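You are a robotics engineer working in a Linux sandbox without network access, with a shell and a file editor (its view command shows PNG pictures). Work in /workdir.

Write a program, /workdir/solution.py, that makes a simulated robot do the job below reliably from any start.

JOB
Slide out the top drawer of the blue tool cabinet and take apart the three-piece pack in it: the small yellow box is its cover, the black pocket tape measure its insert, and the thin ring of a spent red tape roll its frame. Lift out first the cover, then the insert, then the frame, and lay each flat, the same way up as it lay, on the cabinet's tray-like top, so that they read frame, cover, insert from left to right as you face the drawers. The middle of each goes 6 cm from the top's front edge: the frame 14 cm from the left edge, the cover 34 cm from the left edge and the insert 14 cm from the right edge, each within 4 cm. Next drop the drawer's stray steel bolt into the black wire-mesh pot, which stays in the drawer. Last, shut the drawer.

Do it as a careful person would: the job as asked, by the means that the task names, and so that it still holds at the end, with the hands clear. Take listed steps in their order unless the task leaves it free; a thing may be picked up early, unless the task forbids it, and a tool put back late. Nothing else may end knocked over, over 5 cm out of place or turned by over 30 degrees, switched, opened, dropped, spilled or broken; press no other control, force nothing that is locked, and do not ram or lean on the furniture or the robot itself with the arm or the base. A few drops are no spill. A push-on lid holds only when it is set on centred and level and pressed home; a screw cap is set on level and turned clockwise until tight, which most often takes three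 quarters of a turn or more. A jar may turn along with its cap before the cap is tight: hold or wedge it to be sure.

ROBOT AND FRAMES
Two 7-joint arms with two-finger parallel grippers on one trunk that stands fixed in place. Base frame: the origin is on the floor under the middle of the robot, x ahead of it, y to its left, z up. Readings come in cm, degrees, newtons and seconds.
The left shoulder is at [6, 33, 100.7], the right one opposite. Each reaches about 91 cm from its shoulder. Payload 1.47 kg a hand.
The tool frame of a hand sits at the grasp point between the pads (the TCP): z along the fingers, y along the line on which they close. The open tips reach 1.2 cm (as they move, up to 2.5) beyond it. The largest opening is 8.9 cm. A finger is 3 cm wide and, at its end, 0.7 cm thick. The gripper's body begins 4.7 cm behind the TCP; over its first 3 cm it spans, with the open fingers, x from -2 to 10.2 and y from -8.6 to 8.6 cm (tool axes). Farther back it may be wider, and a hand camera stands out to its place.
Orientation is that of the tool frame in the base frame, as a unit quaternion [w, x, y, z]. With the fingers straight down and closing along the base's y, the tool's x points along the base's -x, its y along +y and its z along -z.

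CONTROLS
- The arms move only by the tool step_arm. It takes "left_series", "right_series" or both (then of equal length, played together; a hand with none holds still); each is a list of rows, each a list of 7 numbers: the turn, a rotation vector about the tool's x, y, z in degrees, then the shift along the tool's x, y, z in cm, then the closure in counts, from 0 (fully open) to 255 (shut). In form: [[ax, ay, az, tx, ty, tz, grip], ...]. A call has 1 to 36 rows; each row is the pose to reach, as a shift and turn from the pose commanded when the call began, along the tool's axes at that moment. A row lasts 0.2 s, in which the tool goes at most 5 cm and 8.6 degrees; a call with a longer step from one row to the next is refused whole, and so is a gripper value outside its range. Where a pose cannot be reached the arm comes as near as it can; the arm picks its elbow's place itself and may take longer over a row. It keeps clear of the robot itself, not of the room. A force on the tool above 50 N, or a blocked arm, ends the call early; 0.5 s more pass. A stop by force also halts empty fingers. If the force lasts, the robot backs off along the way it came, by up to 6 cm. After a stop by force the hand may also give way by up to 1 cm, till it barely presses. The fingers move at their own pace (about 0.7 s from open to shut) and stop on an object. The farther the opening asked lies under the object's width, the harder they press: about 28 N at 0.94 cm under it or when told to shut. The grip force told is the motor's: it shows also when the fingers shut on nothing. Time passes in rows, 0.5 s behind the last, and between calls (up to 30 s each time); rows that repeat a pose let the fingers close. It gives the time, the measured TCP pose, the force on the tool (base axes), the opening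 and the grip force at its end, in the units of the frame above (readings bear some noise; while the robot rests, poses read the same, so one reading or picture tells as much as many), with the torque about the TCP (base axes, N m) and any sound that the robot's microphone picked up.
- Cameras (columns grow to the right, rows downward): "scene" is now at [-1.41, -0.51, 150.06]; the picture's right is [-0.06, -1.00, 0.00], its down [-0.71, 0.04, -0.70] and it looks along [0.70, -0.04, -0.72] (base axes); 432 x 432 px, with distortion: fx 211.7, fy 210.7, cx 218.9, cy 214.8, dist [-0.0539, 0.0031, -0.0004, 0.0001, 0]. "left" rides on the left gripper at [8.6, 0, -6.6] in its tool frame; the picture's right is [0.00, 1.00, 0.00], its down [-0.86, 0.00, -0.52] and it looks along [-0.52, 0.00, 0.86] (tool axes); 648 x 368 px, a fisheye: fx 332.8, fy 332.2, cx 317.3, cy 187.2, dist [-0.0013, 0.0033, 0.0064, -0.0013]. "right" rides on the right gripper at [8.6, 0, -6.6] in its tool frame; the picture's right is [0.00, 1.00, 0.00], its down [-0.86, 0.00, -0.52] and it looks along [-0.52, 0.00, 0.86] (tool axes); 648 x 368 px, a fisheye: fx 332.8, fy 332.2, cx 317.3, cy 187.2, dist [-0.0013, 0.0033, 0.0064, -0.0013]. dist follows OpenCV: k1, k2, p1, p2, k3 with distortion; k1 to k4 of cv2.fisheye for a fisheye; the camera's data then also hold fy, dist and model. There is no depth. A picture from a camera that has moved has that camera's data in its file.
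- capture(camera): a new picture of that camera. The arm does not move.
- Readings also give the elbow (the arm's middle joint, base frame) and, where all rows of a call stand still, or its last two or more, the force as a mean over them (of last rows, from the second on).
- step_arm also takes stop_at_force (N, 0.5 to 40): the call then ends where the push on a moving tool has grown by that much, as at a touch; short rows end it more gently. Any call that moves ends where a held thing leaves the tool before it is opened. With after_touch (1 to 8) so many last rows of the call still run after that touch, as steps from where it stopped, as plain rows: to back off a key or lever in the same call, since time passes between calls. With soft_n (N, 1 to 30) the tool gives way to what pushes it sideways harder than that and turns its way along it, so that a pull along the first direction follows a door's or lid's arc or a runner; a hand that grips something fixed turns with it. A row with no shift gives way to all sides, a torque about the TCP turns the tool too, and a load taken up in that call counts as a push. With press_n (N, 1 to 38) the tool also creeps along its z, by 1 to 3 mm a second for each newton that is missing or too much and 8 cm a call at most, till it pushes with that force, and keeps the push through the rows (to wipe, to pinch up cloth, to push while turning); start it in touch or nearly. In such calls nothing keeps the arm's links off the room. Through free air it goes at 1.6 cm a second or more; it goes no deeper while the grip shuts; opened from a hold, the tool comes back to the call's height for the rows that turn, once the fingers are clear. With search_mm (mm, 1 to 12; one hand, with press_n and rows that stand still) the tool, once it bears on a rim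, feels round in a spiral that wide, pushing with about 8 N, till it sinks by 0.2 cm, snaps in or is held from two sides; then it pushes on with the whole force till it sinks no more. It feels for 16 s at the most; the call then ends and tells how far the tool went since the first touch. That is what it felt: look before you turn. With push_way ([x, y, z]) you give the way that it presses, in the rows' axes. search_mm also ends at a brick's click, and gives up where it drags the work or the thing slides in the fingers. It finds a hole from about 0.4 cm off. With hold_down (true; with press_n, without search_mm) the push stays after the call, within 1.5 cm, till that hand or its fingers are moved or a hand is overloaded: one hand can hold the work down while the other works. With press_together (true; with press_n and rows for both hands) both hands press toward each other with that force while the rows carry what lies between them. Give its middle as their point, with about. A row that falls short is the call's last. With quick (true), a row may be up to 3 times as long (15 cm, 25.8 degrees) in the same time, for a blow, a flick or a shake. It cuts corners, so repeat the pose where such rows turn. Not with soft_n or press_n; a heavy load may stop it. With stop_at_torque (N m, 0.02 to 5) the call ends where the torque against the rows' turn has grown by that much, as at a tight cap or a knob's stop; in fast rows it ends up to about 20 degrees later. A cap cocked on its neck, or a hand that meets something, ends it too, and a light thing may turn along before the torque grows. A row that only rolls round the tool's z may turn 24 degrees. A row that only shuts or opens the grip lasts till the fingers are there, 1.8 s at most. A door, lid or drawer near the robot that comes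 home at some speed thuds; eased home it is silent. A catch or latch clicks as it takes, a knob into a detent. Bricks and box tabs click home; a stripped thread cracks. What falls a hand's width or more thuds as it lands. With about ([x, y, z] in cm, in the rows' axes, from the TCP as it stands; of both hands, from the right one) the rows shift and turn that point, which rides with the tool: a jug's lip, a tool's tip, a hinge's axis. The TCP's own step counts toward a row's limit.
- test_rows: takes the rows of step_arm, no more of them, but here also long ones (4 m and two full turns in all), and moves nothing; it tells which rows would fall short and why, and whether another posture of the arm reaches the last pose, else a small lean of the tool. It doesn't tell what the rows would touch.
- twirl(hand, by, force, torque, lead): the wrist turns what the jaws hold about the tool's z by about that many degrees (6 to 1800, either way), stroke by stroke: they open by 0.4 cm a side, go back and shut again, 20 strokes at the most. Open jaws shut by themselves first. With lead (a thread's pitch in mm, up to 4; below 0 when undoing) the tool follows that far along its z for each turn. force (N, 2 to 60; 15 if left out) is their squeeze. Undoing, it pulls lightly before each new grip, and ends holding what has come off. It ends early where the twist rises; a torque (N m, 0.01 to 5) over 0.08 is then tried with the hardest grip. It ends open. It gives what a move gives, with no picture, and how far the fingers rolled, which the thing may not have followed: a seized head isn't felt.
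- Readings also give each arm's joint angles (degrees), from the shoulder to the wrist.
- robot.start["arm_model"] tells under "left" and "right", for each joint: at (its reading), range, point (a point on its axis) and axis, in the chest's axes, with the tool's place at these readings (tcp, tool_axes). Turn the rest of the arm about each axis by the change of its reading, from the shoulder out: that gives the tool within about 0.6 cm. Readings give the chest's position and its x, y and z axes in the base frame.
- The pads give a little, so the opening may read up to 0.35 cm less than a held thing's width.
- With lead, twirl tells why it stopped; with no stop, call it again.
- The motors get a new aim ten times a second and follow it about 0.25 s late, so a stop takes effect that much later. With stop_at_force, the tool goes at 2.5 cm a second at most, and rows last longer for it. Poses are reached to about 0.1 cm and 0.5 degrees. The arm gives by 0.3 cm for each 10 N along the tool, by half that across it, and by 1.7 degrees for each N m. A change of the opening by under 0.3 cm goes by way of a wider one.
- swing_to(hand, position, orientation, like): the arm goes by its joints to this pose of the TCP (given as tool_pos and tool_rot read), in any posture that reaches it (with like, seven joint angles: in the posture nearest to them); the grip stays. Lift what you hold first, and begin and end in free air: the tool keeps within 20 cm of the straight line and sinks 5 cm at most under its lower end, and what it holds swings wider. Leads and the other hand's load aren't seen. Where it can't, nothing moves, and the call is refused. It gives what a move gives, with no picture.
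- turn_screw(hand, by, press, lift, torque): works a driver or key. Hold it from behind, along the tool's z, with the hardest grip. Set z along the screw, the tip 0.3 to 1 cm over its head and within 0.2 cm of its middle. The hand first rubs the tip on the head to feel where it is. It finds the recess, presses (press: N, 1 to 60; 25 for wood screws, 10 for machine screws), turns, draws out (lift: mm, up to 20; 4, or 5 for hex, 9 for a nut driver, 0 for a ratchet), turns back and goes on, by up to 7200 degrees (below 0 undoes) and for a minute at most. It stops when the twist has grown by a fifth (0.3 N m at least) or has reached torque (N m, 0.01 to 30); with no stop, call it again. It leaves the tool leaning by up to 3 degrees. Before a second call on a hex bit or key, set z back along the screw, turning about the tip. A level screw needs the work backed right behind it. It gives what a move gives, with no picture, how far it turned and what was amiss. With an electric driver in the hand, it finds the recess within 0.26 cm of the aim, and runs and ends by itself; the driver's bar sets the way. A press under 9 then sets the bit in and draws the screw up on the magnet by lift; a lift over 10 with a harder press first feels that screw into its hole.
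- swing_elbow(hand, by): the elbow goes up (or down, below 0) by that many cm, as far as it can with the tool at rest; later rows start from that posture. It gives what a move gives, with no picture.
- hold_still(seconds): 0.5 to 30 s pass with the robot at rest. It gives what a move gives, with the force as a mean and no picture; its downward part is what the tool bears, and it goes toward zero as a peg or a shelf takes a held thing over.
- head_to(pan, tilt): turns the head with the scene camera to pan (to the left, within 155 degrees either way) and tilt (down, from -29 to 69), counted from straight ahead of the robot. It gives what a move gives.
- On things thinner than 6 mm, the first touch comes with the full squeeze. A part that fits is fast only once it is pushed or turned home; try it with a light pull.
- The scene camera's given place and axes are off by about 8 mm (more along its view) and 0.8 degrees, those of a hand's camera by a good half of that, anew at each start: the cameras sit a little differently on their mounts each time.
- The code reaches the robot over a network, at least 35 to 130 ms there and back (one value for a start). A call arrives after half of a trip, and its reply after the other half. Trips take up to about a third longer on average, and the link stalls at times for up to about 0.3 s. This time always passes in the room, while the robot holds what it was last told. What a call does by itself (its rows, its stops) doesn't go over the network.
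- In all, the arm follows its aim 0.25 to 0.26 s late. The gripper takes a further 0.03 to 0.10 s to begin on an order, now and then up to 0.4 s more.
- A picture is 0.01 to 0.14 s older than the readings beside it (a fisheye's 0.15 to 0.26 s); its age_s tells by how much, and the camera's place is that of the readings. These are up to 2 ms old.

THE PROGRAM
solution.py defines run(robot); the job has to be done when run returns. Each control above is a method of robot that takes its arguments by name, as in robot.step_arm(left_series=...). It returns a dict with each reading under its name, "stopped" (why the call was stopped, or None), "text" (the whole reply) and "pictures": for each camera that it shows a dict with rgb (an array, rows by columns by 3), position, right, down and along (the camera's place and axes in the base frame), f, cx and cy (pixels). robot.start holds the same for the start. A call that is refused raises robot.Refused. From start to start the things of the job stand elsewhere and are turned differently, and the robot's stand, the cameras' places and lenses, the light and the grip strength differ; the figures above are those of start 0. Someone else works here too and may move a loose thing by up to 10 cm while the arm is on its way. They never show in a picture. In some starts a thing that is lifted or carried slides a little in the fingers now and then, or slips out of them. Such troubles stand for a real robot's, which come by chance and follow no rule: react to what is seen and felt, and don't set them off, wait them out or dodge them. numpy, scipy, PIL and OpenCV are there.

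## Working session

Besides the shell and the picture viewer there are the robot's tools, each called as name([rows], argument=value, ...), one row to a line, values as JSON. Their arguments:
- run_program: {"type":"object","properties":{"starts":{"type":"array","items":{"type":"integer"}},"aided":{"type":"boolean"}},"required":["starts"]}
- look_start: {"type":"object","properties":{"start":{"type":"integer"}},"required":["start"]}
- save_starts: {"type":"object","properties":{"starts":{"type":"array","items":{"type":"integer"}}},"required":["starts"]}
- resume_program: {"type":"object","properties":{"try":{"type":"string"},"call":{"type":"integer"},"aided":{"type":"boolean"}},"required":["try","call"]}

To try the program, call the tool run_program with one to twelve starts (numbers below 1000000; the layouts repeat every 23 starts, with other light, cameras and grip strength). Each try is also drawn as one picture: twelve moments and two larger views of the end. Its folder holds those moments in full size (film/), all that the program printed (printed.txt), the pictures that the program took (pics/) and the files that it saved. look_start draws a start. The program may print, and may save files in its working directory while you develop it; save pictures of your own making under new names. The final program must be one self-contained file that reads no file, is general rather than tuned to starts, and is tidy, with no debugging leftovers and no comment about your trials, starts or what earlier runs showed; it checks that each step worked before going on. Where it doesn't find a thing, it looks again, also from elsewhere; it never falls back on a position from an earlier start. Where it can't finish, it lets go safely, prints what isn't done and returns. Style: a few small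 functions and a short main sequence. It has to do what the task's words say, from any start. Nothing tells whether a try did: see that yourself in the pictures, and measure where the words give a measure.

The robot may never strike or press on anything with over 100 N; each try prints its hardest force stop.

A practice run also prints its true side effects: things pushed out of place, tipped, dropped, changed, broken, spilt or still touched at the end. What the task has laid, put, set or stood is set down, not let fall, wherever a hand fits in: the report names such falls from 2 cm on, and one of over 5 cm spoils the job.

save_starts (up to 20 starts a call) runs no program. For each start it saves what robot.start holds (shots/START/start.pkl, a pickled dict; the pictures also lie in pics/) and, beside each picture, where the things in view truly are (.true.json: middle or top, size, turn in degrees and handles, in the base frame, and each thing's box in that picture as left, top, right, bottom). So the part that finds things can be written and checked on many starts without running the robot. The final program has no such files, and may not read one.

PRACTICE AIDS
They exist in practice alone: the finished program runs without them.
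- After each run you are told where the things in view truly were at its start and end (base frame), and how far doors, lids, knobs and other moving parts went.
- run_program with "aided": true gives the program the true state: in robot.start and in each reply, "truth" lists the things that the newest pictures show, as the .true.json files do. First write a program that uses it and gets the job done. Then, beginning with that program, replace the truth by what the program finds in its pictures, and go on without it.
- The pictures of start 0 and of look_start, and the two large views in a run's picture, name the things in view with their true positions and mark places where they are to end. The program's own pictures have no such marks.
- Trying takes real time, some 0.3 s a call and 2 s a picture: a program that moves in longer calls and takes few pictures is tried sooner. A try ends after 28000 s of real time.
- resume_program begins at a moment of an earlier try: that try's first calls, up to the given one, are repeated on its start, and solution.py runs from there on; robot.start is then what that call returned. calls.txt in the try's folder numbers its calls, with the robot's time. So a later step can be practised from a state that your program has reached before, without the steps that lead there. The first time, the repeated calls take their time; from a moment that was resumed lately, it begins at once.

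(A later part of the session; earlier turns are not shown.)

```bash
cd /workdir; cat src/c_arm.py src/d_plan.py
```

```text
# ---------------------------------------------------------------- moving

def tip_length(gap):
    """How far beyond the TCP the fingertips reach at this opening."""
    return np.sqrt(5.5 ** 2 - (gap / 2 - 0.9) ** 2) - 3


def hand_parts(gap):
    """The hand as boxes in tool axes, each a list of its x, y and z ranges."""
    pad, tip = gap / 2, tip_length(gap)
    finger = [[(-1.5, 1.5), (pad, pad + 0.7), (tip - 1.1, tip)], [(-1.5, 1.5), (pad, pad + 1.2), (tip - 4.5, tip - 1.1)],
              [(-1.2, 1.2), (pad, pad + 2.4), (tip - 5.6, tip - 4)], [(-1, 1), (2, 5.3 + 0.4 * gap), (-9, -3.7 - 0.3 * gap)]]
    return finger + [[x, (-y[1], -y[0]), z] for x, y, z in finger] + [
        [(-2.8, 2.8), (-5.3, 5.3), (-10, -4.7)], [(-3.7, 3.7), (-5, 5), (-20, -10)], [(-6, -3.5), (-2.5, 2.5), (-12.4, -8.6)],
        [(7.2, 10.6), (-1.4, 1.4), (-10.3, -6.6)], [(3.7, 7.2), (-1, 1), (-13, -9.5)], [(-10, 10), (-10, 10), (-24, -24)]]


def fill(parts):
    """Points throughout the boxes."""
    return np.array([point for part in parts
                     for point in product(*(np.linspace(a, b, min(7, 2 + int((b - a) / 1.2))) for a, b in part))])


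def carried(points, pose):
    return pose[:3] + points @ attitude(pose).T


def raised(pose, by=None):
    """The pose lifted by so much, or else to the safe height."""
    return pose + np.array([0, 0, max(0, SAFE_Z - pose[2]) if by is None else by, 0, 0, 0])


class Arm:
    """One arm and its hand, driven in the cabinet's frame."""

    def __init__(self, site, side):
        self.site, self.robot, self.side = site, site.robot, side
        self.sign = 1 if side == "right" else -1
        self.readings, self.opening, self.parked = site.robot.start, WIDE_OPEN, False
        self.way_out = None  # the pose through which the hand leaves a tight spot
        self.lens_error = lens_error(site.robot.start["pictures"][side])

    @property
    def shoulder(self):
        return self.site.local([6, -33 * self.sign, 100.7])

    @property
    def gap(self):
        return self.readings[self.side + "_finger_gap"]

    @property
    def pose(self):
        position = self.site.local(self.readings[self.side + "_tool_pos"])
        turn = spin(-self.site.heading) @ Rotation.from_quat(np.roll(self.readings[self.side + "_tool_rot"], -1)).as_matrix()
        yaw, pitch, roll = Rotation.from_matrix(turn).as_euler("ZYX", degrees=True)
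        return self.unwound([*position, yaw, -pitch, wrap(roll - 180)])

    def bearing(self, point):
        return np.degrees(np.arctan2(point[1] - self.shoulder[1], point[0] - self.shoulder[0]))

    def unwound(self, pose):
        """The pose with its yaw within half a turn of the arm's own direction, as the wrist joint needs it."""
        return np.array([*pose[:3], self.bearing(pose) + wrap(pose[3] - self.bearing(pose)), *pose[4:]], float)

    def within_reach(self, pose):
        """A quick estimate, from the wrist's distance to the shoulder and the turn of the last joint."""
        along = attitude(pose)[:, 2]
        flange = pose[:3] - 24.7 * along - self.shoulder
        aside = np.linalg.norm(np.cross(flange, along))
        return np.hypot(aside - 7.6, flange @ along) < WRIST_REACH and abs(pose[3] - self.bearing(pose)) < 140

    def rows(self, poses):
        here = self.pose
        back, closure = attitude(here).T, round(255 * (1 - self.opening / WIDE_OPEN))
        rows = [[*Rotation.from_matrix(back @ attitude(p)).as_rotvec(degrees=True), *back @ (p[:3] - here[:3]), closure]
                for p in poses]
        return {self.side + "_series": np.array(rows).tolist()}

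    def can_follow(self, path):
        """Whether the arm's own controller expects to get through these poses."""
        stops = [self.pose, *path]
        poses = [p for a, b in zip(stops, stops[1:]) for p in np.linspace(a, b, 4)[1:]]
        return "fall short" not in self.robot.test_rows(**self.rows(poses))["text"]

    def move(self, goal, pace=3.0, **limits):
        """Ease straight to the pose. With limits on the force, tell whether a touch ended the move."""
        goal, start = np.array(goal, float), self.pose
        count = int(max(np.linalg.norm(goal[:3] - start[:3]) / pace, np.abs(goal[3:] - start[3:]).sum() / 5)) + 2
        if count > 32:
            return self.move((start + goal) / 2, pace, **limits) or self.move(goal, pace, **limits)
        shares = (1 - np.cos(np.pi * np.minimum(np.arange(1, count + 3) / count, 1))) / 2
        self.readings, self.parked = self.robot.step_arm(**self.rows(start + np.outer(shares, goal - start)), **limits), False
        stopped, miss = self.readings["stopped"], np.abs(self.pose - goal)
        if stopped and "as much as was asked" in stopped:
            return True
        if stopped or miss[:3].max() > 1.2 or miss[3:].max() > 5:
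            raise Setback(f"the {self.side} hand did not get through: {stopped or 'out of reach'}")
        return False

    def shift(self, x=0.0, y=0.0, z=0.0, **options):
        return self.move(self.pose + [x, y, z, 0, 0, 0], **options)

    def grip(self, opening):
        """Ask the fingers for this opening, and tell the one that they reach."""
        self.opening = min(opening, WIDE_OPEN)
        self.readings = self.robot.step_arm(**self.rows([self.pose] * 4))
        return self.gap

    def rise(self):
        way_out, self.way_out = self.way_out, None
        if way_out is not None:
            self.move(way_out, pace=1)
        if self.pose[2] < SAFE_Z - 0.5:
            self.move(raised(self.pose), pace=2)

    def travel(self, goal):
        """Go up, across at a safe height, and down to the pose."""
        self.rise()
        if self.parked:
            self.swing(raised(goal))
        self.move(raised(goal))
        if goal[2] < SAFE_Z:
            self.move(goal, pace=1.5)

    def swing(self, pose, like=None):
        """Go by the joints to the pose, by default with the elbow up and the wrist unwound."""
        bearing = self.bearing(pose)
        like = like or [0, 10, 0, 100, 0, 70, self.sign * wrap(bearing - pose[3])]
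        turn = spin(self.site.heading)
        self.readings = self.robot.swing_to(
            hand=self.side, position=(self.site.origin + turn @ pose[:3]).tolist(),
            orientation=np.roll(Rotation.from_matrix(turn @ attitude(pose)).as_quat(), 1).tolist(),
            like=np.add(like, [self.sign * (bearing + self.site.heading), 0, 0, 0, 0, 0, 0]).tolist())
        self.parked = False
        if self.readings["stopped"]:
            raise Setback(f"the {self.side} arm was stopped: {self.readings['stopped']}")

    def park(self):
        """Go up and aside, out of the other arm's and the head camera's way."""
        if not self.parked:
            self.rise()
            self.swing(np.array([*self.site.local([28, -44 * self.sign, 128]), -self.site.heading, 20, 0]))
            self.parked = True

    def view(self):
        """A new picture from the hand's camera, without the fingers."""
        picture = self.robot.capture(camera=self.side)["pictures"][self.side]
        view = View(picture, self.site.origin, self.site.heading, self.lens_error)
        for part in hand_parts(self.gap)[:8]:
            view.hide(carried(np.array(list(product(*np.add(part, [-0.15, 0.15])))), self.pose))
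        return view


class Site:
    """The robot, and what is known about the cabinet and the things."""

    def __init__(self, robot):
        self.robot, self.things = robot, catalogue()
        self.origin, self.heading, self.pulled_out = np.zeros(3), 0.0, 0.0
        self.arms = [Arm(self, "right"), Arm(self, "left")]

    def local(self, point):
        return (point - self.origin) @ spin(self.heading)

    def centre_on(self, top):
        """Move the frame to the middle of the front edge of the top, found at this place."""
        self.origin = self.origin + spin(self.heading) @ (top[:3] * [1, 1, 0] - spin(top[3]) @ [TOP_DEPTH / 2, 0, 0])
        self.heading += top[3]

    def arm_for(self, x, y):
        """The arm nearer to this spot, once the other one is parked."""
        near, far = sorted(self.arms, key=lambda arm: np.hypot(*(arm.shoulder[:2] - [x, y])))
        far.park()
        return near

    @property
    def panel_x(self):
        """Where the inner face of the drawer's front is."""
        return PANEL_THICKNESS - self.pulled_out

    def levels(self, thing):
        """Where the thing's middle may be: areas of the drawer and of the top, each with a height."""
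        inset = thing.size[1] / 2 - 0.6
        drawer = ((self.panel_x + inset, 5), (inset - DRAWER_WIDTH / 2, DRAWER_WIDTH / 2 - inset))
        top = ((RIM_WIDTH, TOP_DEPTH / 2), (inset - TOP_WIDTH / 2, TOP_WIDTH / 2 - inset))
        return [(top if z > RAIL_Z else drawer, z) for z in thing.supports]

    def obstacles(self, *ignored):
        half, front = DRAWER_WIDTH / 2, -self.pulled_out - HANDLE_DEPTH
        fixed = [block((front, self.panel_x), (-35, 35), (0, PANEL_Z)), block((0, RIM_WIDTH), (-35, 35), (RAIL_Z, RIM_Z)),
                 block((0, TOP_DEPTH), (-35, 35), (RAIL_Z, TRAY_Z - 1)),
                 *(block((front, TOP_DEPTH), (side * half, side * 35), (0, WALL_Z)) for side in (1, -1))]
        return fixed + [thing for name, thing in self.things.items() if name not in ignored and thing.place is not None]


# ---------------------------------------------------------------- planning

@dataclass
class Plan:
    """Poses for the hand, from above the thing down to it, and on to where it is let go."""
    cost: float
    opening: float
    path: list


def clearance(points, path, obstacles):
    """The least room that points riding on the hand have along the path, or a first value under zero."""
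    room = np.inf
    for a, b in zip(path[::-1], path[-2::-1]):
        for pose in np.linspace(a, b, 4):
            if pose[2] < SAFE_Z and room > 0:
                there = carried(points, pose)
                room = min(room, *(obstacle.distance(there).min() for obstacle in obstacles))
    return room


def choose(arm, plans, obstacles, load=()):
    """Of plans that come in rising order of cost, the best that is in reach and leaves room."""
    best, least, hands = None, np.inf, {}
    for plan in plans:
        if plan.cost >= least:
            break
        if all(map(arm.within_reach, plan.path)):
            if plan.opening not in hands:
                hands[plan.opening] = np.array([*fill(hand_parts(plan.opening)), *load])
            room = clearance(hands[plan.opening], plan.path, obstacles)
            cost = plan.cost + 30 * max(0, 1.5 - room)
            if room > 0.2 and cost < least and arm.can_follow([raised(arm.pose), *plan.path]):
                best, least = plan, cost
    if best is None:
        raise Setback("the hand finds no clear way")
    return best


def pinch(spot, tips_z, angles, opening, width):
    """The pose that closes the pads on the spot, with the fingertips never under the given height."""
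    turn = attitude([0, 0, 0, *angles])
    tips = np.array([[x, side * (gap / 2 + 0.7), tip_length(gap)]
                     for gap in np.linspace(opening, width, 3) for x in (-1.5, 1.5) for side in (-1, 1)])
    middle = turn @ [0, 0, tip_length(width)] - spin(angles[0]) @ [1.5 * np.sin(np.radians(angles[1])), 0, 0]
    return np.array([*(spot - middle[:2]), tips_z - (tips @ turn[2]).min(), *angles])


def goal_place(name, thing, yaw):
    """Where a piece is laid: at its spot, but far enough in to lie clear of the rim."""
    overhang = -replace(thing, place=np.array([0, 0, 0, yaw])).corners()[:, 0].min()
    return np.array([max(FROM_FRONT, RIM_WIDTH + overhang + 1.7), GOAL_Y[name], TRAY_Z, yaw])


def piece_plans(arm, name):
    """Ways to take a piece and lay it down level. The ring is pinched by its wall, the others across their width."""
    piece, (opening, width, tips_z) = arm.site.things[name], GRIPS[name]
    radius = (piece.size[1] - width) / 2 + 0.15 if name == "frame" else 0
    yaws = range(-180, 180, 15) if radius else wrap(piece.place[3] + np.array([0, 180]))
    options = product(range(0, 50, 5), yaws, range(-90, 91, 15), {-radius, radius})
    for cost, pitch, yaw, end_yaw, aside in sorted((o[0] + 0.1 * abs(o[1]) + 0.2 * abs(o[2]), *o) for o in options):
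        spot = piece.place[:2] + (spin(yaw) @ [0, aside, 0])[:2]
        grasp = arm.unwound(pinch(spot, piece.place[2] + tips_z, (yaw, pitch, 0), opening, width))
        goal = goal_place(name, piece, piece.place[3] + end_yaw - yaw)
        release = arm.unwound([*(goal[:3] + spin(end_yaw - yaw) @ (grasp[:3] - piece.place[:3])), end_yaw, pitch, 0])
        yield Plan(cost, opening, [raised(grasp), raised(grasp, 8), grasp, raised(grasp), raised(release), release])


def bolt_plans(arm, name):
    """Ways to take the bolt across its shank. Pads that come at it askew turn it square as they close."""
    bolt, (least_opening, width, tips_z) = arm.site.things[name], GRIPS[name]
    options = product(range(-45, 46, 15), range(-40, 41, 10), range(-16, 17, 8), (0, -0.7, 0.7), (0, 180))
    for cost, skew, pitch, roll, along, half_turn in sorted((np.abs(o) @ [1, 0.5, 3, 15, 0], *o) for o in options):
        opening = least_opening + bolt.size[0] * abs(np.sin(np.radians(skew)))
        spot = bolt.place[:2] + (spin(bolt.place[3]) @ [along, 0, 0])[:2]
        angles = (bolt.place[3] + half_turn + skew, pitch, roll)
        grasp = arm.unwound(pinch(spot, bolt.place[2] + tips_z, angles, opening, width))
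        hover = grasp - [*(8 * attitude(grasp)[:, 2]), 0, 0, 0]
        yield Plan(cost, opening, [raised(hover), hover, grasp])


def drop_plans(arm, load):
    """Ways to hold the bolt, given as points in tool axes, low over the pot's mouth and in front of the top."""
    pot, options = arm.site.things["pot"], []
    for angles in product(range(-180, 180, 15), range(-45, 61, 15), range(-30, 31, 15)):
        points = load @ attitude([0, 0, 0, *angles]).T
        spread = points - points.mean(0)
        back = max(0, pot.place[0] + spread[:, 0].max() + 0.6)
        span = np.hypot(spread[:, 0] - back, spread[:, 1]).max()
        position = pot.place[:3] + [-back, 0, pot.size[2] - spread[:, 2].min()] - points.mean(0)
        cost = 20 * span + 15 * back + np.abs(np.subtract(angles, [arm.bearing(pot.place), 0, 0])) @ [0.05, 0.25, 0.5]
        options += [(cost + 4 * height, *position + [0, 0, height], *angles) for height in (1, 2, 4, 6.5)]
    for cost, *pose in sorted(options):
        pose = arm.unwound(pose)
        yield Plan(cost, GRIPS["bolt"][0], [raised(pose), pose])
```

```bash
cd /workdir; cat src/e_job.py; cat dev/harness.py dev/mk.sh
```

```text
# ---------------------------------------------------------------- the job

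def survey(arm):
    """Take a picture, note where the things in it are, and return their names."""
    view, seen = arm.view(), set()
    for name, thing in arm.site.things.items():
        place = locate(view, thing, arm.site.levels(thing))
        if place is not None:
            thing.place = place
            seen.add(name)
        if thing.place is not None and name != "frame":
            view.hide(thing.corners(0.4))
    return seen


def viewpoints(arm):
    """Poses that between them show the whole drawer and the front of the top."""
    front, near_side = arm.site.panel_x, -arm.sign
    return [[front + 13, 0, 112, 0, 28, 0], [front + 4, 12 * near_side, 112, 0, 28, 0],
            [-14, 18 * near_side, 108, 0, 30, 0], [front + 10, -10 * near_side, 108, -30 * near_side, 35, 0], TOP_VIEW]


def tour(arm, poses):
    """Go to each of the poses that is in reach, pausing at each."""
    for pose in map(arm.unwound, poses):
        if arm.within_reach(pose) and (arm.parked or arm.can_follow([raised(arm.pose), pose])):
            arm.travel(pose)
            yield


def search(arm, name, poses=()):
    """Look from one pose after another, and tell whether the thing is seen."""
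    arm.site.things[name].place = None
    return any(name in survey(arm) for _ in tour(arm, [*poses, *viewpoints(arm)]))


def find(arm, name, poses=()):
    if not search(arm, name, poses):
        raise Setback(f"the {name} is not to be seen")


def seen_near(arm, name, place, within):
    """Look for one thing close to where it should be, and note it if it is there."""
    view, thing = arm.view(), arm.site.things[name]
    found = locate(view, thing, [([(middle - within, middle + within) for middle in place[:2]], place[2])])
    if found is not None:
        thing.place = found
    return found is not None


def take(arm, name, plans):
    """Find a thing, check on it from close by, and lift it. Returns the plan that was followed."""
    site = arm.site
    thing = site.things[name]
    obstacles = site.obstacles(name, *(["frame"] if name == "insert" else []))
    plan = choose(arm, plans(arm, name), obstacles)
    arm.travel(plan.path[1])
    if not seen_near(arm, name, thing.place, 2):
        expected = thing.place
        find(arm, name)
        if np.linalg.norm(thing.place[:3] - expected[:3]) > 1.5:
            raise Setback(f"the {name} has been moved")
    plan = choose(arm, plans(arm, name), obstacles)
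    above, hover, grasp = plan.path[:3]
    if np.abs(arm.pose - hover).max() > 8:
        arm.travel(above)
    arm.opening = plan.opening
    arm.move(hover, pace=1.5)
    arm.way_out = hover
    arm.move(grasp + (hover - grasp) * 0.35, pace=0.5, stop_at_force=4) or arm.move(grasp, pace=0.25, stop_at_force=4)
    if np.linalg.norm(arm.pose[:3] - grasp[:3]) > 0.6:
        raise Setback(f"the fingers met something on the way to the {name}")
    arm.grip(0)
    check_grip(arm, name)
    arm.rise()
    check_grip(arm, name)
    return plan


def check_grip(arm, name):
    width = GRIPS[name][1]
    if not width - 0.5 < arm.gap < width + 1.1:
        raise Setback(f"the hand does not hold the {name}")


def find_cabinet(site):
    """Find the top roughly with the head's camera, then closely with a hand's."""
    robot, top = site.robot, cabinet_top()
    site.origin, site.heading = np.zeros(3), 0.0
    for arm in site.arms:
        arm.park()
    for pan in (None, 0, -45, 45):
        if pan is not None:
            robot.head_to(pan=pan, tilt=40)
        view = View(robot.capture(camera="scene")["pictures"]["scene"], np.zeros(3), 0)
        rough = locate(view, top, [(((20, 130), (-100, 100)), TRAY_Z)], 0.75)
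        if rough is not None:
            break
    else:
        raise Setback("the cabinet is not to be seen")
    site.centre_on(rough)
    arm = site.arm_for(0, -12)
    arm.travel(arm.unwound(TOP_VIEW))
    fine = locate(arm.view(), replace(top, yaws=range(-8, 9)), [(((TOP_DEPTH / 2 - 10, TOP_DEPTH / 2 + 10), (-10, 10)), TRAY_Z)], 0.3)
    if fine is None:
        raise Setback("the cabinet's top is not where it seemed to be")
    site.centre_on(fine)


def pull_handle(site):
    """Take the handle with the hand level, and draw the drawer out far enough to reach behind its front."""
    arm = site.arm_for(0, -12)
    handle = np.array([-HANDLE_DEPTH - site.pulled_out, arm.shoulder[1] + 38 * arm.sign, HANDLE_Z, 90 * arm.sign, 0, -90 * arm.sign])
    arm.swing(handle + [-10, 0, 13, 0, 0, 0], like=[12, 10, 0, 130, -115, 72, 52])
    arm.opening = 5.8
    arm.move(handle - [6, 0, 0, 0, 0, 0], pace=1.5)
    try:
        if arm.move(handle, pace=0.5, stop_at_force=8) or not 1.5 < arm.grip(0) < 3.2:
            raise Setback("the hand missed the handle")
        try:
            arm.shift(x=site.pulled_out - 20, pace=1, soft_n=6)
        finally:
            site.pulled_out = -HANDLE_DEPTH - arm.pose[0]
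    finally:
        arm.grip(5.8)
        arm.shift(x=-4, pace=1.5)
        arm.shift(z=18)
        arm.swing(np.array([-15, handle[1], 108, 0, 0, 0]))


def draw_out(site):
    """Hook the shut fingers behind the drawer's front, and draw it to its stop or to just short of the shoulder."""
    arm = site.arm_for(0, -12)
    travel = min(DRAWER_TRAVEL + 1.5, -arm.shoulder[0] - HANDLE_DEPTH - 7.7)
    hook = np.array([site.panel_x + 3, 8 * arm.sign, PANEL_Z + 1.3, 0, 0, 0])
    arm.opening = 0
    arm.travel(raised(hook, 3))
    if arm.move(hook, pace=0.5, stop_at_force=6):
        raise Setback("the fingers met something behind the drawer's front")
    arm.move([PANEL_THICKNESS + 1.5 - travel, *hook[1:]], pace=0.6, stop_at_force=12)
    site.pulled_out = PANEL_THICKNESS + 1.5 - arm.pose[0]
    arm.shift(x=1, z=0.5)
    if site.pulled_out < min(travel, DRAWER_TRAVEL) - 2:
        raise Setback("the drawer sticks")


def is_laid(site, name):
    piece = site.things[name]
    return (piece.place[2] == TRAY_Z and np.hypot(*(piece.place[:2] - [FROM_FRONT, GOAL_Y[name]])) < 3
            and piece.corners()[:, 0].min() > RIM_WIDTH - 0.2)


def lay_out(site, name):
    """Move a piece to its spot on the top, set it down by touch, and see that it lies there."""
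    arm = site.arm_for(FROM_FRONT, GOAL_Y[name])
    find(arm, name)
    if is_laid(site, name):
        return
    above, release = take(arm, name, piece_plans).path[-2:]
    arm.move(above, pace=2)
    check_grip(arm, name)
    arm.move(raised(release, -1), pace=0.25, stop_at_force=3)
    arm.grip(max(arm.gap + 2, GRIPS[name][0]))
    arm.move(raised(release, 9), pace=1)
    arm.grip(WIDE_OPEN)
    if not (seen_near(arm, name, [FROM_FRONT, GOAL_Y[name], TRAY_Z], 5) and is_laid(site, name)):
        raise Setback(f"the {name} does not lie at its spot")


def check_pieces(site):
    """Look over the top, and lay out again any piece that is no longer at its spot."""
    arm = site.arm_for(0, -12)
    arm.travel(arm.unwound(TOP_VIEW))
    survey(arm)
    for name in GOAL_Y:
        if site.things[name].place is None or not is_laid(site, name):
            lay_out(site, name)


def pot_views(site):
    """Poses that look into the pot from in front of the top."""
    place = site.things["pot"].place
    return [] if place is None else [[min(place[0], -6) - 4 - back, place[1], SAFE_Z + 2, 0, 28 + 2 * back, 0] for back in (0, 6)]


def bolt_in_pot(arm):
    pot, bolt = arm.site.things["pot"], arm.site.things["bolt"]
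    area = [(middle - 2.2, middle + 2.2) for middle in pot.place[:2]]
    return any(locate(arm.view(), replace(bolt, least_score=0.35), [(area, FLOOR_Z + 0.3)]) is not None
               for _ in tour(arm, pot_views(arm.site)))


def drop_bolt(site):
    """Take the bolt, let it fall into the pot, and see that it is there and nowhere else."""
    arm = site.arm_for(0, -12)
    bolt = site.things["bolt"]
    bolt.place = None
    find(arm, "pot")
    if bolt.place is not None or search(arm, "bolt"):
        grasp = take(arm, "bolt", bolt_plans).path[-1]
        load = (replace(bolt, place=np.array([*bolt.place[:3], grasp[3]])).corners() - grasp[:3]) @ attitude(grasp)
        find(arm, "pot", pot_views(site))
        bolt.place = None
        above, drop = choose(arm, drop_plans(arm, load), site.obstacles(), load).path
        arm.travel(above)
        arm.move(drop, pace=0.5, stop_at_force=4)
        check_grip(arm, "bolt")
        arm.grip(GRIPS["bolt"][0])
        arm.rise()
        arm.opening = WIDE_OPEN
    if not bolt_in_pot(arm) or any("bolt" in survey(arm) for _ in tour(arm, viewpoints(arm)[:1])):
        raise Setback("the bolt is not in the pot")


def shut_drawer(site):
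    """Push the handle with the shut fingers until the drawer is home."""
    arm = site.arm_for(0, -12)
    y = arm.shoulder[1] + 36 * arm.sign
    start = np.array([-site.pulled_out - HANDLE_DEPTH - 3.5, y, HANDLE_Z + 1.6, 0, 0, 0])
    home = np.array([-HANDLE_DEPTH - 2.4, y, HANDLE_Z + 1.6, 0, 25, 0])
    arm.opening = 0
    arm.travel(raised(start, 4))
    if arm.move(start, pace=0.5, stop_at_force=6):
        raise Setback("the fingers met something in front of the drawer")
    arm.move(home - [2, 0, 0, 0, 0, 0], pace=1.2, stop_at_force=20) or arm.move(home + [1.5, 0, 0, 0, 0, 0], pace=0.2, stop_at_force=10)
    site.pulled_out = max(0, home[0] - arm.pose[0])
    arm.shift(x=-3, pace=1)
    if site.pulled_out > 1:
        raise Setback("the drawer does not shut")


def recover(site):
    """Get the hands free and up, setting down by touch what one still holds."""
    for arm in site.arms:
        if arm.opening == 0 and arm.gap > 0.3:
            if arm.way_out is None:
                arm.move([*arm.pose[:2], FLOOR_Z, *arm.pose[3:]], pace=0.4, stop_at_force=3)
            arm.grip(arm.gap + 1.5)
        arm.rise()
        arm.opening = WIDE_OPEN


def persist(site, step, *details):
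    """Try a step until it works, six times at most."""
    for tries_left in range(5, -1, -1):
        try:
            return step(site, *details)
        except (Setback, site.robot.Refused) as trouble:
            print("Setback:", trouble)
            if not tries_left:
                raise
        finally:
            recover(site)


def run(robot):
    site = Site(robot)
    steps = [("find the cabinet", find_cabinet), ("pull the handle", pull_handle), ("draw the drawer out", draw_out),
             *((f"lay out the {name}", lay_out, name) for name in ("cover", "insert", "frame")),
             ("drop the bolt into the pot", drop_bolt), ("check the pieces", check_pieces), ("shut the drawer", shut_drawer)]
    try:
        while steps:
            persist(site, *steps[0][1:])
            steps.pop(0)
        print("The job is done.")
    except (Setback, robot.Refused):
        print("Not done:", "; ".join(step[0] for step in steps))


# ===== dev harness
import pickle, time, builtins
np.set_printoptions(precision=2, suppress=True, linewidth=220)
_log=open('log.txt','w'); _G={'n':0,'calls':0}
def log(*a): builtins.print(*a,file=_log,flush=True)
def print(*a): log('PRINT',*a); builtins.print(*[str(x)[:150] for x in a])
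_N={'cover':'washer box','frame':'spent tape roll','insert':'tape measure','marker':'marker pen','pot':'pen pot','bolt':'bolt'}
def _truth(site,r):
    out={}
    for t in r.get('truth') or []:
        for n,k in _N.items():
            if k in t['name'] and 'foot_top_z' in t: out[n]=np.array([*site.local(t['centre'])[:2],t['foot_top_z'][0],wrap(t['yaw']-site.heading),t['tilt']])
        if 'now' in t and t['name'].startswith('top'): out['D']=t['now']
        if t['name'].endswith('top'): out['top']=np.array([*(site.local(t['top'])-spin(t['yaw']+90-site.heading)@[23,0,0])[:2],t['yaw']+90-site.heading])
    return out
class Spy:
    def __init__(s,r): s._r=r; s.start=r.start; s.Refused=r.Refused
    def __getattr__(s,n):
        f=getattr(s._r,n)
        def g(**k):
            _G['calls']+=1
            try: r=f(**k)
            except s.Refused as e: log('REFUSED',n,e); raise
            if n=='capture': _G['cap']=r
            elif n=='test_rows':
                if 'fall short' in r['text']: log('  short',r['text'][:200].replace('\n',' '))
            else:
                _G['t']=r.get('time_s')
                for k2 in r:
                    if 'sound' in k2 or 'heard' in k2:
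                        if r[k2]: log('  SOUND',k2,r[k2])
            return r
        return g
def _wrap(name):
    f=getattr(Arm,name)
    def g(s,*a,**k):
        try: return f(s,*a,**k)
        finally:
            L=s.readings; h=s.side
            extra=(s.pose-np.array(a[0],float)) if name!='grip' else ''
            log(f"{_G['calls']} t{_G.get('t')} {name} {h}",np.array(a[0],float).round(1),'err',extra,'F',L[h+'_ft_force'],'gap',s.gap,'J',np.round(L[h+'_joint angles']).astype(int),k.get('stop_at_force',''),(L['stopped'] or '').replace('the force on the tool changed by as much as was asked; the commanded pose now lies on the row\'s line, as far along as the tool got','TOUCH')[:250])
    setattr(Arm,name,g)
for _n in('move','grip','swing'): _wrap(_n)
_view=Arm.view
def _v(s):
    v=_view(s); tr=_truth(s.site,_G['cap']); _G['n']+=1; _G['tr']=tr
    pickle.dump(dict(pic=v.lens,origin=s.site.origin,heading=s.site.heading,err=s.lens_error,pose=s.pose,gap=s.gap,D=s.site.pulled_out,truth=tr,known={n:t.place for n,t in s.site.things.items()}),open(f"v{_G['n']:02d}.pkl",'wb'))
    log(_G['calls'],'VIEW',_G['n'],'D',round(s.site.pulled_out,2),' '.join(f'{k[:3]}{np.round(x,1).tolist()}'.replace(' ','') for k,x in tr.items()))
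    return v
Arm.view=_v
_locate=locate
def locate(view,thing,levels,step=.15):
    p=_locate(view,thing,levels,step)
    n=[k for k,t in _G['site'].things.items() if t is thing] or ['top']; tr=_G.get('tr',{}).get(n[0])
    e=''
    if p is not None and tr is not None and n[0]!='top': e=p-tr[:4]; e[3]=wrap(e[3],180) if len(thing.yaws)>1 else 0
    if p is not None or view.score: log('   see',n[0],p,round(float(view.score),2),'err',e)
    return p
_choose=choose
def choose(arm,plans,obstacles,load=()):
    t=time.process_time(); p=_choose(arm,plans,obstacles,load)
    log('   plan cost',round(p.cost,1),'room',round(clearance(np.array([*fill(hand_parts(p.opening)),*load]),p.path,obstacles),2),'open',round(p.opening,1),p.path[-1],round(time.process_time()-t,1),'s'); return p
_Site=Site
def Site(robot):
    _G['site']=s=_Site(robot); return s
_run=run
def run(robot): _run(Spy(robot))
#!/bin/sh
cd /workdir/src; cat a_head.py b_see.py c_arm.py d_plan.py e_job.py > ../solution.py
[ "$1" = final ] || cat ../dev/harness.py >> ../solution.py
python -m py_compile ../solution.py
```

```bash
cd /workdir; ls runs | tail -15; grep -n -B14 -A3 "no clear way" runs/017_start35/log.txt | cut -c1-260 | head -70
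```

```text
015_start5
015_start6
016_start0
017_start24
017_start25
017_start27
017_start28
017_start29
017_start30
017_start35
017_start36
017_start38
017_start40
017_start42
017_start44
74-60 t142.3 move right [  5.9 -20.   98.7  -0.    5.    0. ] err [0.11 0.05 1.34 0.13 0.27 0.11] F [-0.1, -0.9, 0.2] gap 4.62 J [13 35  5 64 -4 76 18] 3 stopped in row 15 (right hand): TOUCH
75-61 t143.9 grip right 6.6 err  F [0.1, -0.4, -0.4] gap 6.67 J [13 36  5 63 -4 77 18]  
76-62 t146.9 move right [  5.9 -20.  108.7  -0.    5.    0. ] err [-0.   -0.23 -0.04 -0.21  0.04  0.13] F [-0.8, 0.3, 0.0] gap 6.67 J [14 44  5 34 -5 97 17]  
77-63 t149.1 grip right 8.9 err  F [-0.4, -0.2, 0.2] gap 8.85 J [14 44  5 34 -5 97 16]  
78-64 VIEW 7 D 37.58 D37.5 cov[7.0,-0.1,96.0,-180.0,0.0] top[0.3,0.3,0.0] ins[6.0,-19.9,96.0,-180.0,0.0] fra[-23.0,0.5,81.9,-180.0,0.0] bol[-21.6,-23.4,81.9,-132.0,0.0] pot[-0.7,-3.1,81.9,-54.0,0.0]
79-   see insert [  6.  -19.9  96.  178.6] 0.58 err [-0.02  0.01  0.   -1.42]
80-65 t151.8 swing right [-35.5 -48.7 128.    0.   20.    0. ] err [-0.05 -0.02 -0.05 -0.    0.17  0.  ] F [-0.2, -0.6, 0.3] gap 8.85 J [-47 -43   2 104  16 104 -39]  
81-66 t154.8 swing left [-22.6   0.  112.    0.   28.    0. ] err [-0.02 -0.04 -0.01 -0.26  0.02  0.19] F [0.5, -0.2, -0.8] gap 8.74 J [ 42 -21   5 121 -21  62  54]  
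82-67 t156.3 move left [-22.6   0.  112.    0.   28.    0. ] err [ 0.01  0.01  0.01 -0.23  0.02  0.06] F [-0.7, 0.3, 0.2] gap 8.74 J [ 42 -21   5 121 -21  62  54]  
83-68 VIEW 8 D 37.58 D37.5 cov[7.0,-0.1,96.0,-180.0,0.0] top[0.3,0.3,0.0] ins[6.0,-19.9,96.0,-180.0,0.0] fra[-23.0,0.5,81.9,-180.0,0.0] bol[-21.6,-23.4,81.9,-132.0,0.0] pot[-0.7,-3.1,81.9,-54.0,0.0] mar[-23.1,20.3,81.9,-180.0,0.0]
84-   see frame [-22.68   0.6   81.9    0.  ] 0.72 err [0.31 0.12 0.   0.  ]
85-   see marker [-20.88  20.15  81.9    0.  ] 0.91 err [ 2.21 -0.13  0.   -0.02]
86-   see pot [-22.88   0.4   81.9    0.  ] 0.5 err [-22.19   3.51   0.     0.  ]
87-   see bolt [-21.43 -23.6   81.9   45.8 ] 0.78 err [ 0.15 -0.18  0.   -2.22]
88:PRINT Setback: the hand finds no clear way
89-70 t187.9 move left [-22.6   0.  112.    0.   28.    0. ] err [ 0.03  0.12  0.03  0.3   0.02 -0.19] F [0.0, -0.1, -0.1] gap 8.74 J [ 42 -21   5 121 -21  62  54]  
90-71 VIEW 9 D 37.58 D37.5 cov[7.0,-0.1,96.0,-180.0,0.0] top[0.3,0.3,0.0] ins[6.0,-19.9,96.0,-180.0,0.0] fra[-23.0,0.5,81.9,-180.0,0.0] bol[-21.6,-23.4,81.9,-132.0,0.0] pot[-0.7,-3.1,81.9,-54.0,0.0] mar[-23.1,20.3,81.9,-180.0,0.0]
91-   see frame [-22.68   0.6   81.9    0.  ] 0.72 err [0.31 0.12 0.   0.  ]
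92-   see marker [-20.88  20.2   81.9    0.  ] 0.9 err [ 2.21 -0.08  0.   -0.02]
93-   see pot [-22.93   0.45  81.9    0.  ] 0.49 err [-22.24   3.56   0.     0.  ]
94-   see bolt [-21.43 -23.6   81.9   45.8 ] 0.77 err [ 0.15 -0.18  0.   -2.22]
95:PRINT Setback: the hand finds no clear way
96-73 t219.5 move left [-22.6   0.  112.    0.   28.    0. ] err [-0.11 -0.01  0.05  0.3   0.02 -0.19] F [-0.4, -0.2, 0.0] gap 8.74 J [ 42 -21   5 121 -21  62  54]  
97-74 VIEW 10 D 37.58 D37.5 cov[7.0,-0.1,96.0,-180.0,0.0] top[0.3,0.3,0.0] ins[6.0,-19.9,96.0,-180.0,0.0] fra[-23.0,0.5,81.9,-180.0,0.0] bol[-21.6,-23.4,81.9,-132.0,0.0] pot[-0.7,-3.1,81.9,-54.0,0.0] mar[-23.1,20.3,81.9,-180.0,0.0]
98-   see frame [-22.68   0.6   81.9    0.  ] 0.71 err [0.31 0.12 0.   0.  ]
99-   see marker [-20.93  20.15  81.9    0.  ] 0.9 err [ 2.16 -0.13  0.   -0.02]
100-   see pot [-22.88   0.4   81.9    0.  ] 0.52 err [-22.19   3.51   0.     0.  ]
101-   see bolt [-21.43 -23.6   81.9   45.8 ] 0.76 err [ 0.15 -0.18  0.   -2.22]
102:PRINT Setback: the hand finds no clear way
103-76 t251.1 move left [-22.6   0.  112.    0.   28.    0. ] err [ 0.05 -0.04 -0.03  0.05  0.02  0.35] F [-0.4, -0.1, 0.7] gap 8.74 J [ 42 -21   5 121 -21  62  54]  
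104-77 VIEW 11 D 37.58 D37.5 cov[7.0,-0.1,96.0,-180.0,0.0] top[0.3,0.3,0.0] ins[6.0,-19.9,96.0,-180.0,0.0] fra[-23.0,0.5,81.9,-180.0,0.0] bol[-21.6,-23.4,81.9,-132.0,0.0] pot[-0.7,-3.1,81.9,-54.0,0.0] mar[-23.1,20.3,81.9,-180.0,0.0]
105-   see frame [-22.68   0.6   81.9    0.  ] 0.71 err [0.31 0.12 0.   0.  ]
106-   see marker [-20.88  20.2   81.9    0.  ] 0.91 err [ 2.21 -0.08  0.   -0.02]
107-   see pot [-22.88   0.45  81.9    0.  ] 0.53 err [-22.19   3.56   0.     0.  ]
108-   see bolt [-21.43 -23.6   81.9   45.8 ] 0.76 err [ 0.15 -0.18  0.   -2.22]
109:PRINT Setback: the hand finds no clear way
110-79 t276.8 move left [-22.6   0.  112.    0.   28.    0. ] err [ 0.04 -0.02 -0.04 -0.26  0.13 -0.28] F [-1.0, 0.1, -0.9] gap 8.74 J [ 42 -21   5 121 -21  61  54]  
111-80 VIEW 12 D 37.58 D37.5 cov[7.0,-0.1,96.0,-180.0,0.0] top[0.3,0.3,0.0] ins[6.0,-19.9,96.0,-180.0,0.0] fra[-23.0,0.5,81.9,-180.0,0.0] bol[-21.6,-23.4,81.9,-132.0,0.0] pot[-0.7,-3.1,81.9,-54.0,0.0] mar[-23.1,20.3,81.9,-180.0,0.0]
112-   see frame [-22.68   0.6   81.9    0.  ] 0.71 err [0.31 0.12 0.   0.  ]
113-   see marker [-20.88  20.15  81.9    0.  ] 0.9 err [ 2.21 -0.13  0.   -0.02]
114-   see pot [-22.88   0.45  81.9    0.  ] 0.53 err [-22.19   3.56   0.     0.  ]
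115-   see bolt [-21.43 -23.6   81.9   45.8 ] 0.77 err [ 0.15 -0.18  0.   -2.22]
116:PRINT Setback: the hand finds no clear way
117-82 t301.9 move left [-22.6   0.  112.    0.   28.    0. ] err [ 0.04 -0.08  0.04  0.08 -0.46  0.22] F [0.4, -0.1, -1.0] gap 8.74 J [ 42 -21   5 120 -20  63  54]  
118-83 VIEW 13 D 37.58 D37.5 cov[7.0,-0.1,96.0,-180.0,0.0] top[0.3,0.3,0.0] ins[6.0,-19.9,96.0,-180.0,0.0] fra[-23.0,0.5,81.9,-180.0,0.0] bol[-21.6,-23.4,81.9,-132.0,0.0] pot[-0.7,-3.1,81.9,-54.0,0.0] mar[-23.1,20.3,81.9,-180.0,0.0]
119-   see frame [-22.73   0.6   81.9    0.  ] 0.72 err [0.26 0.12 0.   0.  ]
120-   see marker [-20.88  20.15  81.9    0.  ] 0.91 err [ 2.21 -0.13  0.   -0.02]
121-   see pot [-22.88   0.4   81.9    0.  ] 0.52 err [-22.19   3.51   0.     0.  ]
122-   see bolt [-21.48 -23.6   81.9   44.4 ] 0.77 err [ 0.1  -0.18  0.   -3.62]
123:PRINT Setback: the hand finds no clear way
124-PRINT Not done: lay out the frame; drop the bolt into the pot; check the pieces; shut the drawer
```

```bash
cd /workdir; grep -n -B10 -A1 "no clear way" runs/017_start40/log.txt | cut -c1-260 | head -40; echo; grep -n -B10 -A1 "no clear way" runs/017_start36/log.txt | cut -c1-260 | head -60
```

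```text
78-64 VIEW 7 D 37.58 D37.5 cov[7.1,0.0,96.0,180.0,0.0] top[0.3,0.1,-0.0] ins[6.0,-19.9,96.0,180.0,0.0] fra[-23.1,0.1,81.9,180.0,0.0] bol[-22.3,-26.1,81.9,130.0,0.0] pot[0.4,-8.1,81.9,67.0,0.0]
79-   see insert [  6.05 -19.95  96.   180.  ] 0.59 err [ 0.04 -0.07  0.    0.02]
80-65 t153.7 swing right [-40.5 -48.9 128.   -0.   20.    0. ] err [-0.02  0.04 -0.03 -0.    0.04  0.  ] F [0.2, 0.3, -0.2] gap 8.86 J [-47 -43   2 104  16 104 -39]  
81-66 t157.0 swing left [-22.6   0.  112.    0.   28.    0. ] err [ 0.01  0.08  0.    0.11  0.02 -0.03] F [0.3, -0.7, -0.5] gap 8.76 J [ 38 -15   4 116 -20  59  50]  
82-67 t159.2 move left [-22.6   0.  112.    0.   28.    0. ] err [ 0.01 -0.05 -0.01 -0.02  0.02  0.  ] F [0.0, -0.5, 0.2] gap 8.77 J [ 38 -15   4 116 -20  59  50]  
83-68 VIEW 8 D 37.58 D37.5 cov[7.1,0.0,96.0,180.0,0.0] top[0.3,0.1,-0.0] ins[6.0,-19.9,96.0,180.0,0.0] fra[-23.1,0.1,81.9,180.0,0.0] bol[-22.3,-26.1,81.9,130.0,0.0] pot[0.4,-8.1,81.9,67.0,0.0] mar[-23.1,20.1,81.9,180.0,0.0]
84-   see frame [-22.68   0.3   81.9    0.  ] 0.72 err [0.4  0.17 0.   0.  ]
85-   see marker [-20.73  20.    81.9    0.  ] 0.89 err [ 2.35 -0.13  0.    0.02]
86-   see pot [-22.88   0.1   81.9    0.  ] 0.5 err [-23.29   8.18   0.     0.  ]
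87-   see bolt [-21.93 -26.3   81.9  127.2 ] 0.76 err [ 0.36 -0.22  0.   -2.78]
88:PRINT Setback: the hand finds no clear way
89-70 t185.5 move left [-22.6   0.  112.    0.   28.    0. ] err [ 0.02 -0.04 -0.01  0.11  0.02 -0.03] F [-0.5, 0.5, 0.2] gap 8.77 J [ 38 -15   4 116 -20  59  50]  
90-71 VIEW 9 D 37.58 D37.5 cov[7.1,0.0,96.0,180.0,0.0] top[0.3,0.1,-0.0] ins[6.0,-19.9,96.0,180.0,0.0] fra[-23.1,0.1,81.9,180.0,0.0] bol[-22.3,-26.1,81.9,130.0,0.0] pot[0.4,-8.1,81.9,67.0,0.0] mar[-23.1,20.1,81.9,180.0,0.0]
91-   see frame [-22.68   0.25  81.9    0.  ] 0.72 err [0.4  0.12 0.   0.  ]
92-   see marker [-20.78  20.    81.9    0.  ] 0.89 err [ 2.3  -0.13  0.    0.02]
93-   see pot [-22.88   0.1   81.9    0.  ] 0.51 err [-23.29   8.18   0.     0.  ]
94-   see bolt [-21.93 -26.3   81.9  127.2 ] 0.78 err [ 0.36 -0.22  0.   -2.78]
95:PRINT Setback: the hand finds no clear way
96-73 t216.3 move left [-22.6   0.  112.    0.   28.    0. ] err [ 0.03  0.07  0.    0.11  0.02 -0.03] F [-0.2, 0.4, 0.2] gap 8.75 J [ 38 -15   4 116 -20  59  50]  
97-74 VIEW 10 D 37.58 D37.5 cov[7.1,0.0,96.0,180.0,0.0] top[0.3,0.1,-0.0] ins[6.0,-19.9,96.0,180.0,0.0] fra[-23.1,0.1,81.9,180.0,0.0] bol[-22.3,-26.1,81.9,130.0,0.0] pot[0.4,-8.1,81.9,67.0,0.0] mar[-23.1,20.1,81.9,180.0,0.0]
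98-   see frame [-22.68   0.25  81.9    0.  ] 0.73 err [0.4  0.12 0.   0.  ]
99-   see marker [-20.73  20.    81.9    0.  ] 0.9 err [ 2.35 -0.13  0.    0.02]
100-   see pot [-22.88   0.05  81.9    0.  ] 0.52 err [-23.29   8.13   0.     0.  ]
101-   see bolt [-22.03 -26.2   81.9  128.6 ] 0.75 err [ 0.26 -0.12  0.   -1.38]
102:PRINT Setback: the hand finds no clear way
103-76 t238.0 move left [-22.6   0.  112.    0.   28.    0. ] err [-0.05 -0.06 -0.01  0.11  0.02 -0.03] F [-0.1, -0.1, 0.2] gap 8.75 J [ 38 -15   4 116 -20  59  50]  
104-77 VIEW 11 D 37.58 D37.5 cov[7.1,0.0,96.0,180.0,0.0] top[0.3,0.1,-0.0] ins[6.0,-19.9,96.0,180.0,0.0] fra[-23.1,0.1,81.9,180.0,0.0] bol[-22.3,-26.1,81.9,130.0,0.0] pot[0.4,-8.1,81.9,67.0,0.0] mar[-23.1,20.1,81.9,180.0,0.0]
105-   see frame [-22.73   0.3   81.9    0.  ] 0.71 err [0.35 0.17 0.   0.  ]
106-   see marker [-20.73  20.    81.9    0.  ] 0.9 err [ 2.35 -0.13  0.    0.02]
107-   see pot [-22.93   0.05  81.9    0.  ] 0.51 err [-23.34   8.13   0.     0.  ]
108-   see bolt [-21.98 -26.3   81.9  128.6 ] 0.76 err [ 0.31 -0.22  0.   -1.38]
109:PRINT Setback: the hand finds no clear way
110-79 t266.3 move left [-22.6   0.  112.    0.   28.    0. ] err [-0.04  0.03 -0.01 -0.37  0.02 -0.03] F [0.9, -0.2, -0.5] gap 8.76 J [ 38 -15   4 116 -20  59  49]  
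111-80 VIEW 12 D 37.58 D37.5 cov[7.1,0.0,96.0,180.0,0.0] top[0.3,0.1,-0.0] ins[6.0,-19.9,96.0,180.0,0.0] fra[-23.1,0.1,81.9,180.0,0.0] bol[-22.3,-26.1,81.9,130.0,0.0] pot[0.4,-8.1,81.9,67.0,0.0] mar[-23.1,20.1,81.9,180.0,0.0]
112-   see frame [-22.73   0.25  81.9    0.  ] 0.73 err [0.35 0.12 0.   0.  ]
113-   see marker [-20.78  20.    81.9    0.  ] 0.9 err [ 2.3  -0.13  0.    0.02]
114-   see pot [-22.93   0.05  81.9    0.  ] 0.51 err [-23.34   8.13   0.     0.  ]
115-   see bolt [-21.98 -26.3   81.9  127.2 ] 0.74 err [ 0.31 -0.22  0.   -2.78]
116:PRINT Setback: the hand finds no clear way
117-82 t288.1 move left [-22.6   0.  112.    0.   28.    0. ] err [ 0.06  0.01 -0.04  0.11  0.02 -0.03] F [-0.3, 0.8, -0.1] gap 8.74 J [ 38 -15   4 116 -20  59  50]  

77-64 VIEW 7 D 37.89 D37.5 cov[7.6,0.1,96.0,164.9,0.0] top[-0.0,-0.3,-0.1] ins[5.9,-20.0,96.0,179.9,0.0] fra[-23.4,-0.2,81.9,179.9,0.0] bol[-32.2,-18.2,81.9,7.9,0.0] pot[-3.4,-9.7,81.9,-16.1,0.0]
78-   see insert [  6.1 -20.   96.  180. ] 0.6 err [0.25 0.01 0.   0.14]
79-65 t150.8 swing right [-40.9 -44.2 128.   -0.1  20.    0. ] err [-0.06  0.05 -0.02 -0.22  0.15 -0.08] F [-0.6, -0.5, 0.8] gap 8.88 J [-47 -43   2 104  16 104 -39]  
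80-66 t153.5 swing left [-22.9   0.  112.    0.   28.    0. ] err [-0.02 -0.05  0.01 -0.14  0.13  0.  ] F [0.1, 0.3, 0.0] gap 8.75 J [ 25  -9  20 109 -19  60  53]  
81-67 t154.9 move left [-22.9   0.  112.    0.   28.    0. ] err [ 0.01  0.11  0.01 -0.11  0.13 -0.13] F [0.0, 0.6, 0.5] gap 8.75 J [ 25  -9  20 109 -19  60  52]  
82-68 VIEW 8 D 37.89 D37.5 cov[7.6,0.1,96.0,164.9,0.0] top[-0.0,-0.3,-0.1] ins[5.9,-20.0,96.0,179.9,0.0] fra[-23.4,-0.2,81.9,179.9,0.0] bol[-32.2,-18.2,81.9,7.9,0.0] pot[-3.4,-9.7,81.9,-16.1,0.0] mar[-23.4,19.8,81.9,179.9,0.0]
83-   see frame [-22.89  -0.    81.9    0.  ] 0.62 err [0.51 0.24 0.   0.  ]
84-   see marker [-20.99  19.75  81.9    0.  ] 0.9 err [ 2.36 -0.01  0.    0.14]
85-   see pot [-23.09  -0.15  81.9    0.  ] 0.52 err [-19.67   9.54   0.     0.  ]
86-   see bolt None 0.34 err 
87:PRINT Setback: the hand finds no clear way
88-70 t179.8 move left [-22.9   0.  112.    0.   28.    0. ] err [ 0.03  0.01  0.02  0.49 -0.35 -0.15] F [0.4, 0.0, -0.9] gap 8.75 J [ 25  -8  20 109 -19  61  53]  
89-71 VIEW 9 D 37.89 D37.5 cov[7.6,0.1,96.0,164.9,0.0] top[-0.0,-0.3,-0.1] ins[5.9,-20.0,96.0,179.9,0.0] fra[-23.4,-0.2,81.9,179.9,0.0] bol[-32.2,-18.2,81.9,7.9,0.0] pot[-3.4,-9.7,81.9,-16.1,0.0] mar[-23.4,19.8,81.9,179.9,0.0]
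90-   see frame [-22.89  -0.    81.9    0.  ] 0.6 err [0.51 0.24 0.   0.  ]
91-   see marker [-20.94  19.75  81.9    0.  ] 0.9 err [ 2.41 -0.01  0.    0.14]
92-   see pot [-23.09  -0.15  81.9    0.  ] 0.53 err [-19.67   9.54   0.     0.  ]
93:PRINT Setback: the hand finds no clear way
94-73 t207.5 move left [-22.9   0.  112.    0.   28.    0. ] err [-0.03 -0.03 -0.01 -0.27  0.13  0.5 ] F [-0.1, -0.7, 0.5] gap 8.75 J [ 25  -9  20 109 -20  61  53]  
95-74 VIEW 10 D 37.89 D37.5 cov[7.6,0.1,96.0,164.9,0.0] top[-0.0,-0.3,-0.1] ins[5.9,-20.0,96.0,179.9,0.0] fra[-23.4,-0.2,81.9,179.9,0.0] bol[-32.2,-18.2,81.9,7.9,0.0] pot[-3.4,-9.7,81.9,-16.1,0.0] mar[-23.4,19.8,81.9,179.9,0.0]
96-   see frame [-22.89  -0.05  81.9    0.  ] 0.62 err [0.51 0.19 0.   0.  ]
97-   see marker [-20.89  19.75  81.9    0.  ] 0.9 err [ 2.46 -0.01  0.    0.14]
98-   see pot [-23.09  -0.15  81.9    0.  ] 0.53 err [-19.67   9.54   0.     0.  ]
99-   see bolt None 0.31 err 
100:PRINT Setback: the hand finds no clear way
101-76 t226.9 move left [-22.9   0.  112.    0.   28.    0. ] err [ 0.04 -0.01  0.06  0.02  0.13 -0.16] F [0.2, 0.1, -0.1] gap 8.75 J [ 25  -9  20 109 -19  60  53]  
102-77 VIEW 11 D 37.89 D37.5 cov[7.6,0.1,96.0,164.9,0.0] top[-0.0,-0.3,-0.1] ins[5.9,-20.0,96.0,179.9,0.0] fra[-23.4,-0.2,81.9,179.9,0.0] bol[-32.2,-18.2,81.9,7.9,0.0] pot[-3.4,-9.7,81.9,-16.1,0.0] mar[-23.4,19.8,81.9,179.9,0.0]
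103-   see frame [-22.94  -0.    81.9    0.  ] 0.58 err [0.46 0.24 0.   0.  ]
104-   see marker [-21.04  19.75  81.9    0.  ] 0.9 err [ 2.31 -0.01  0.    0.14]
105-   see pot [-23.09  -0.15  81.9    0.  ] 0.54 err [-19.67   9.54   0.     0.  ]
106:PRINT Setback: the hand finds no clear way
107-79 t254.6 move left [-22.9   0.  112.    0.   28.    0. ] err [ 0.04 -0.01 -0.06  0.02  0.13 -0.16] F [0.3, 0.1, 0.0] gap 8.72 J [ 25  -9  20 109 -19  60  53]  
```

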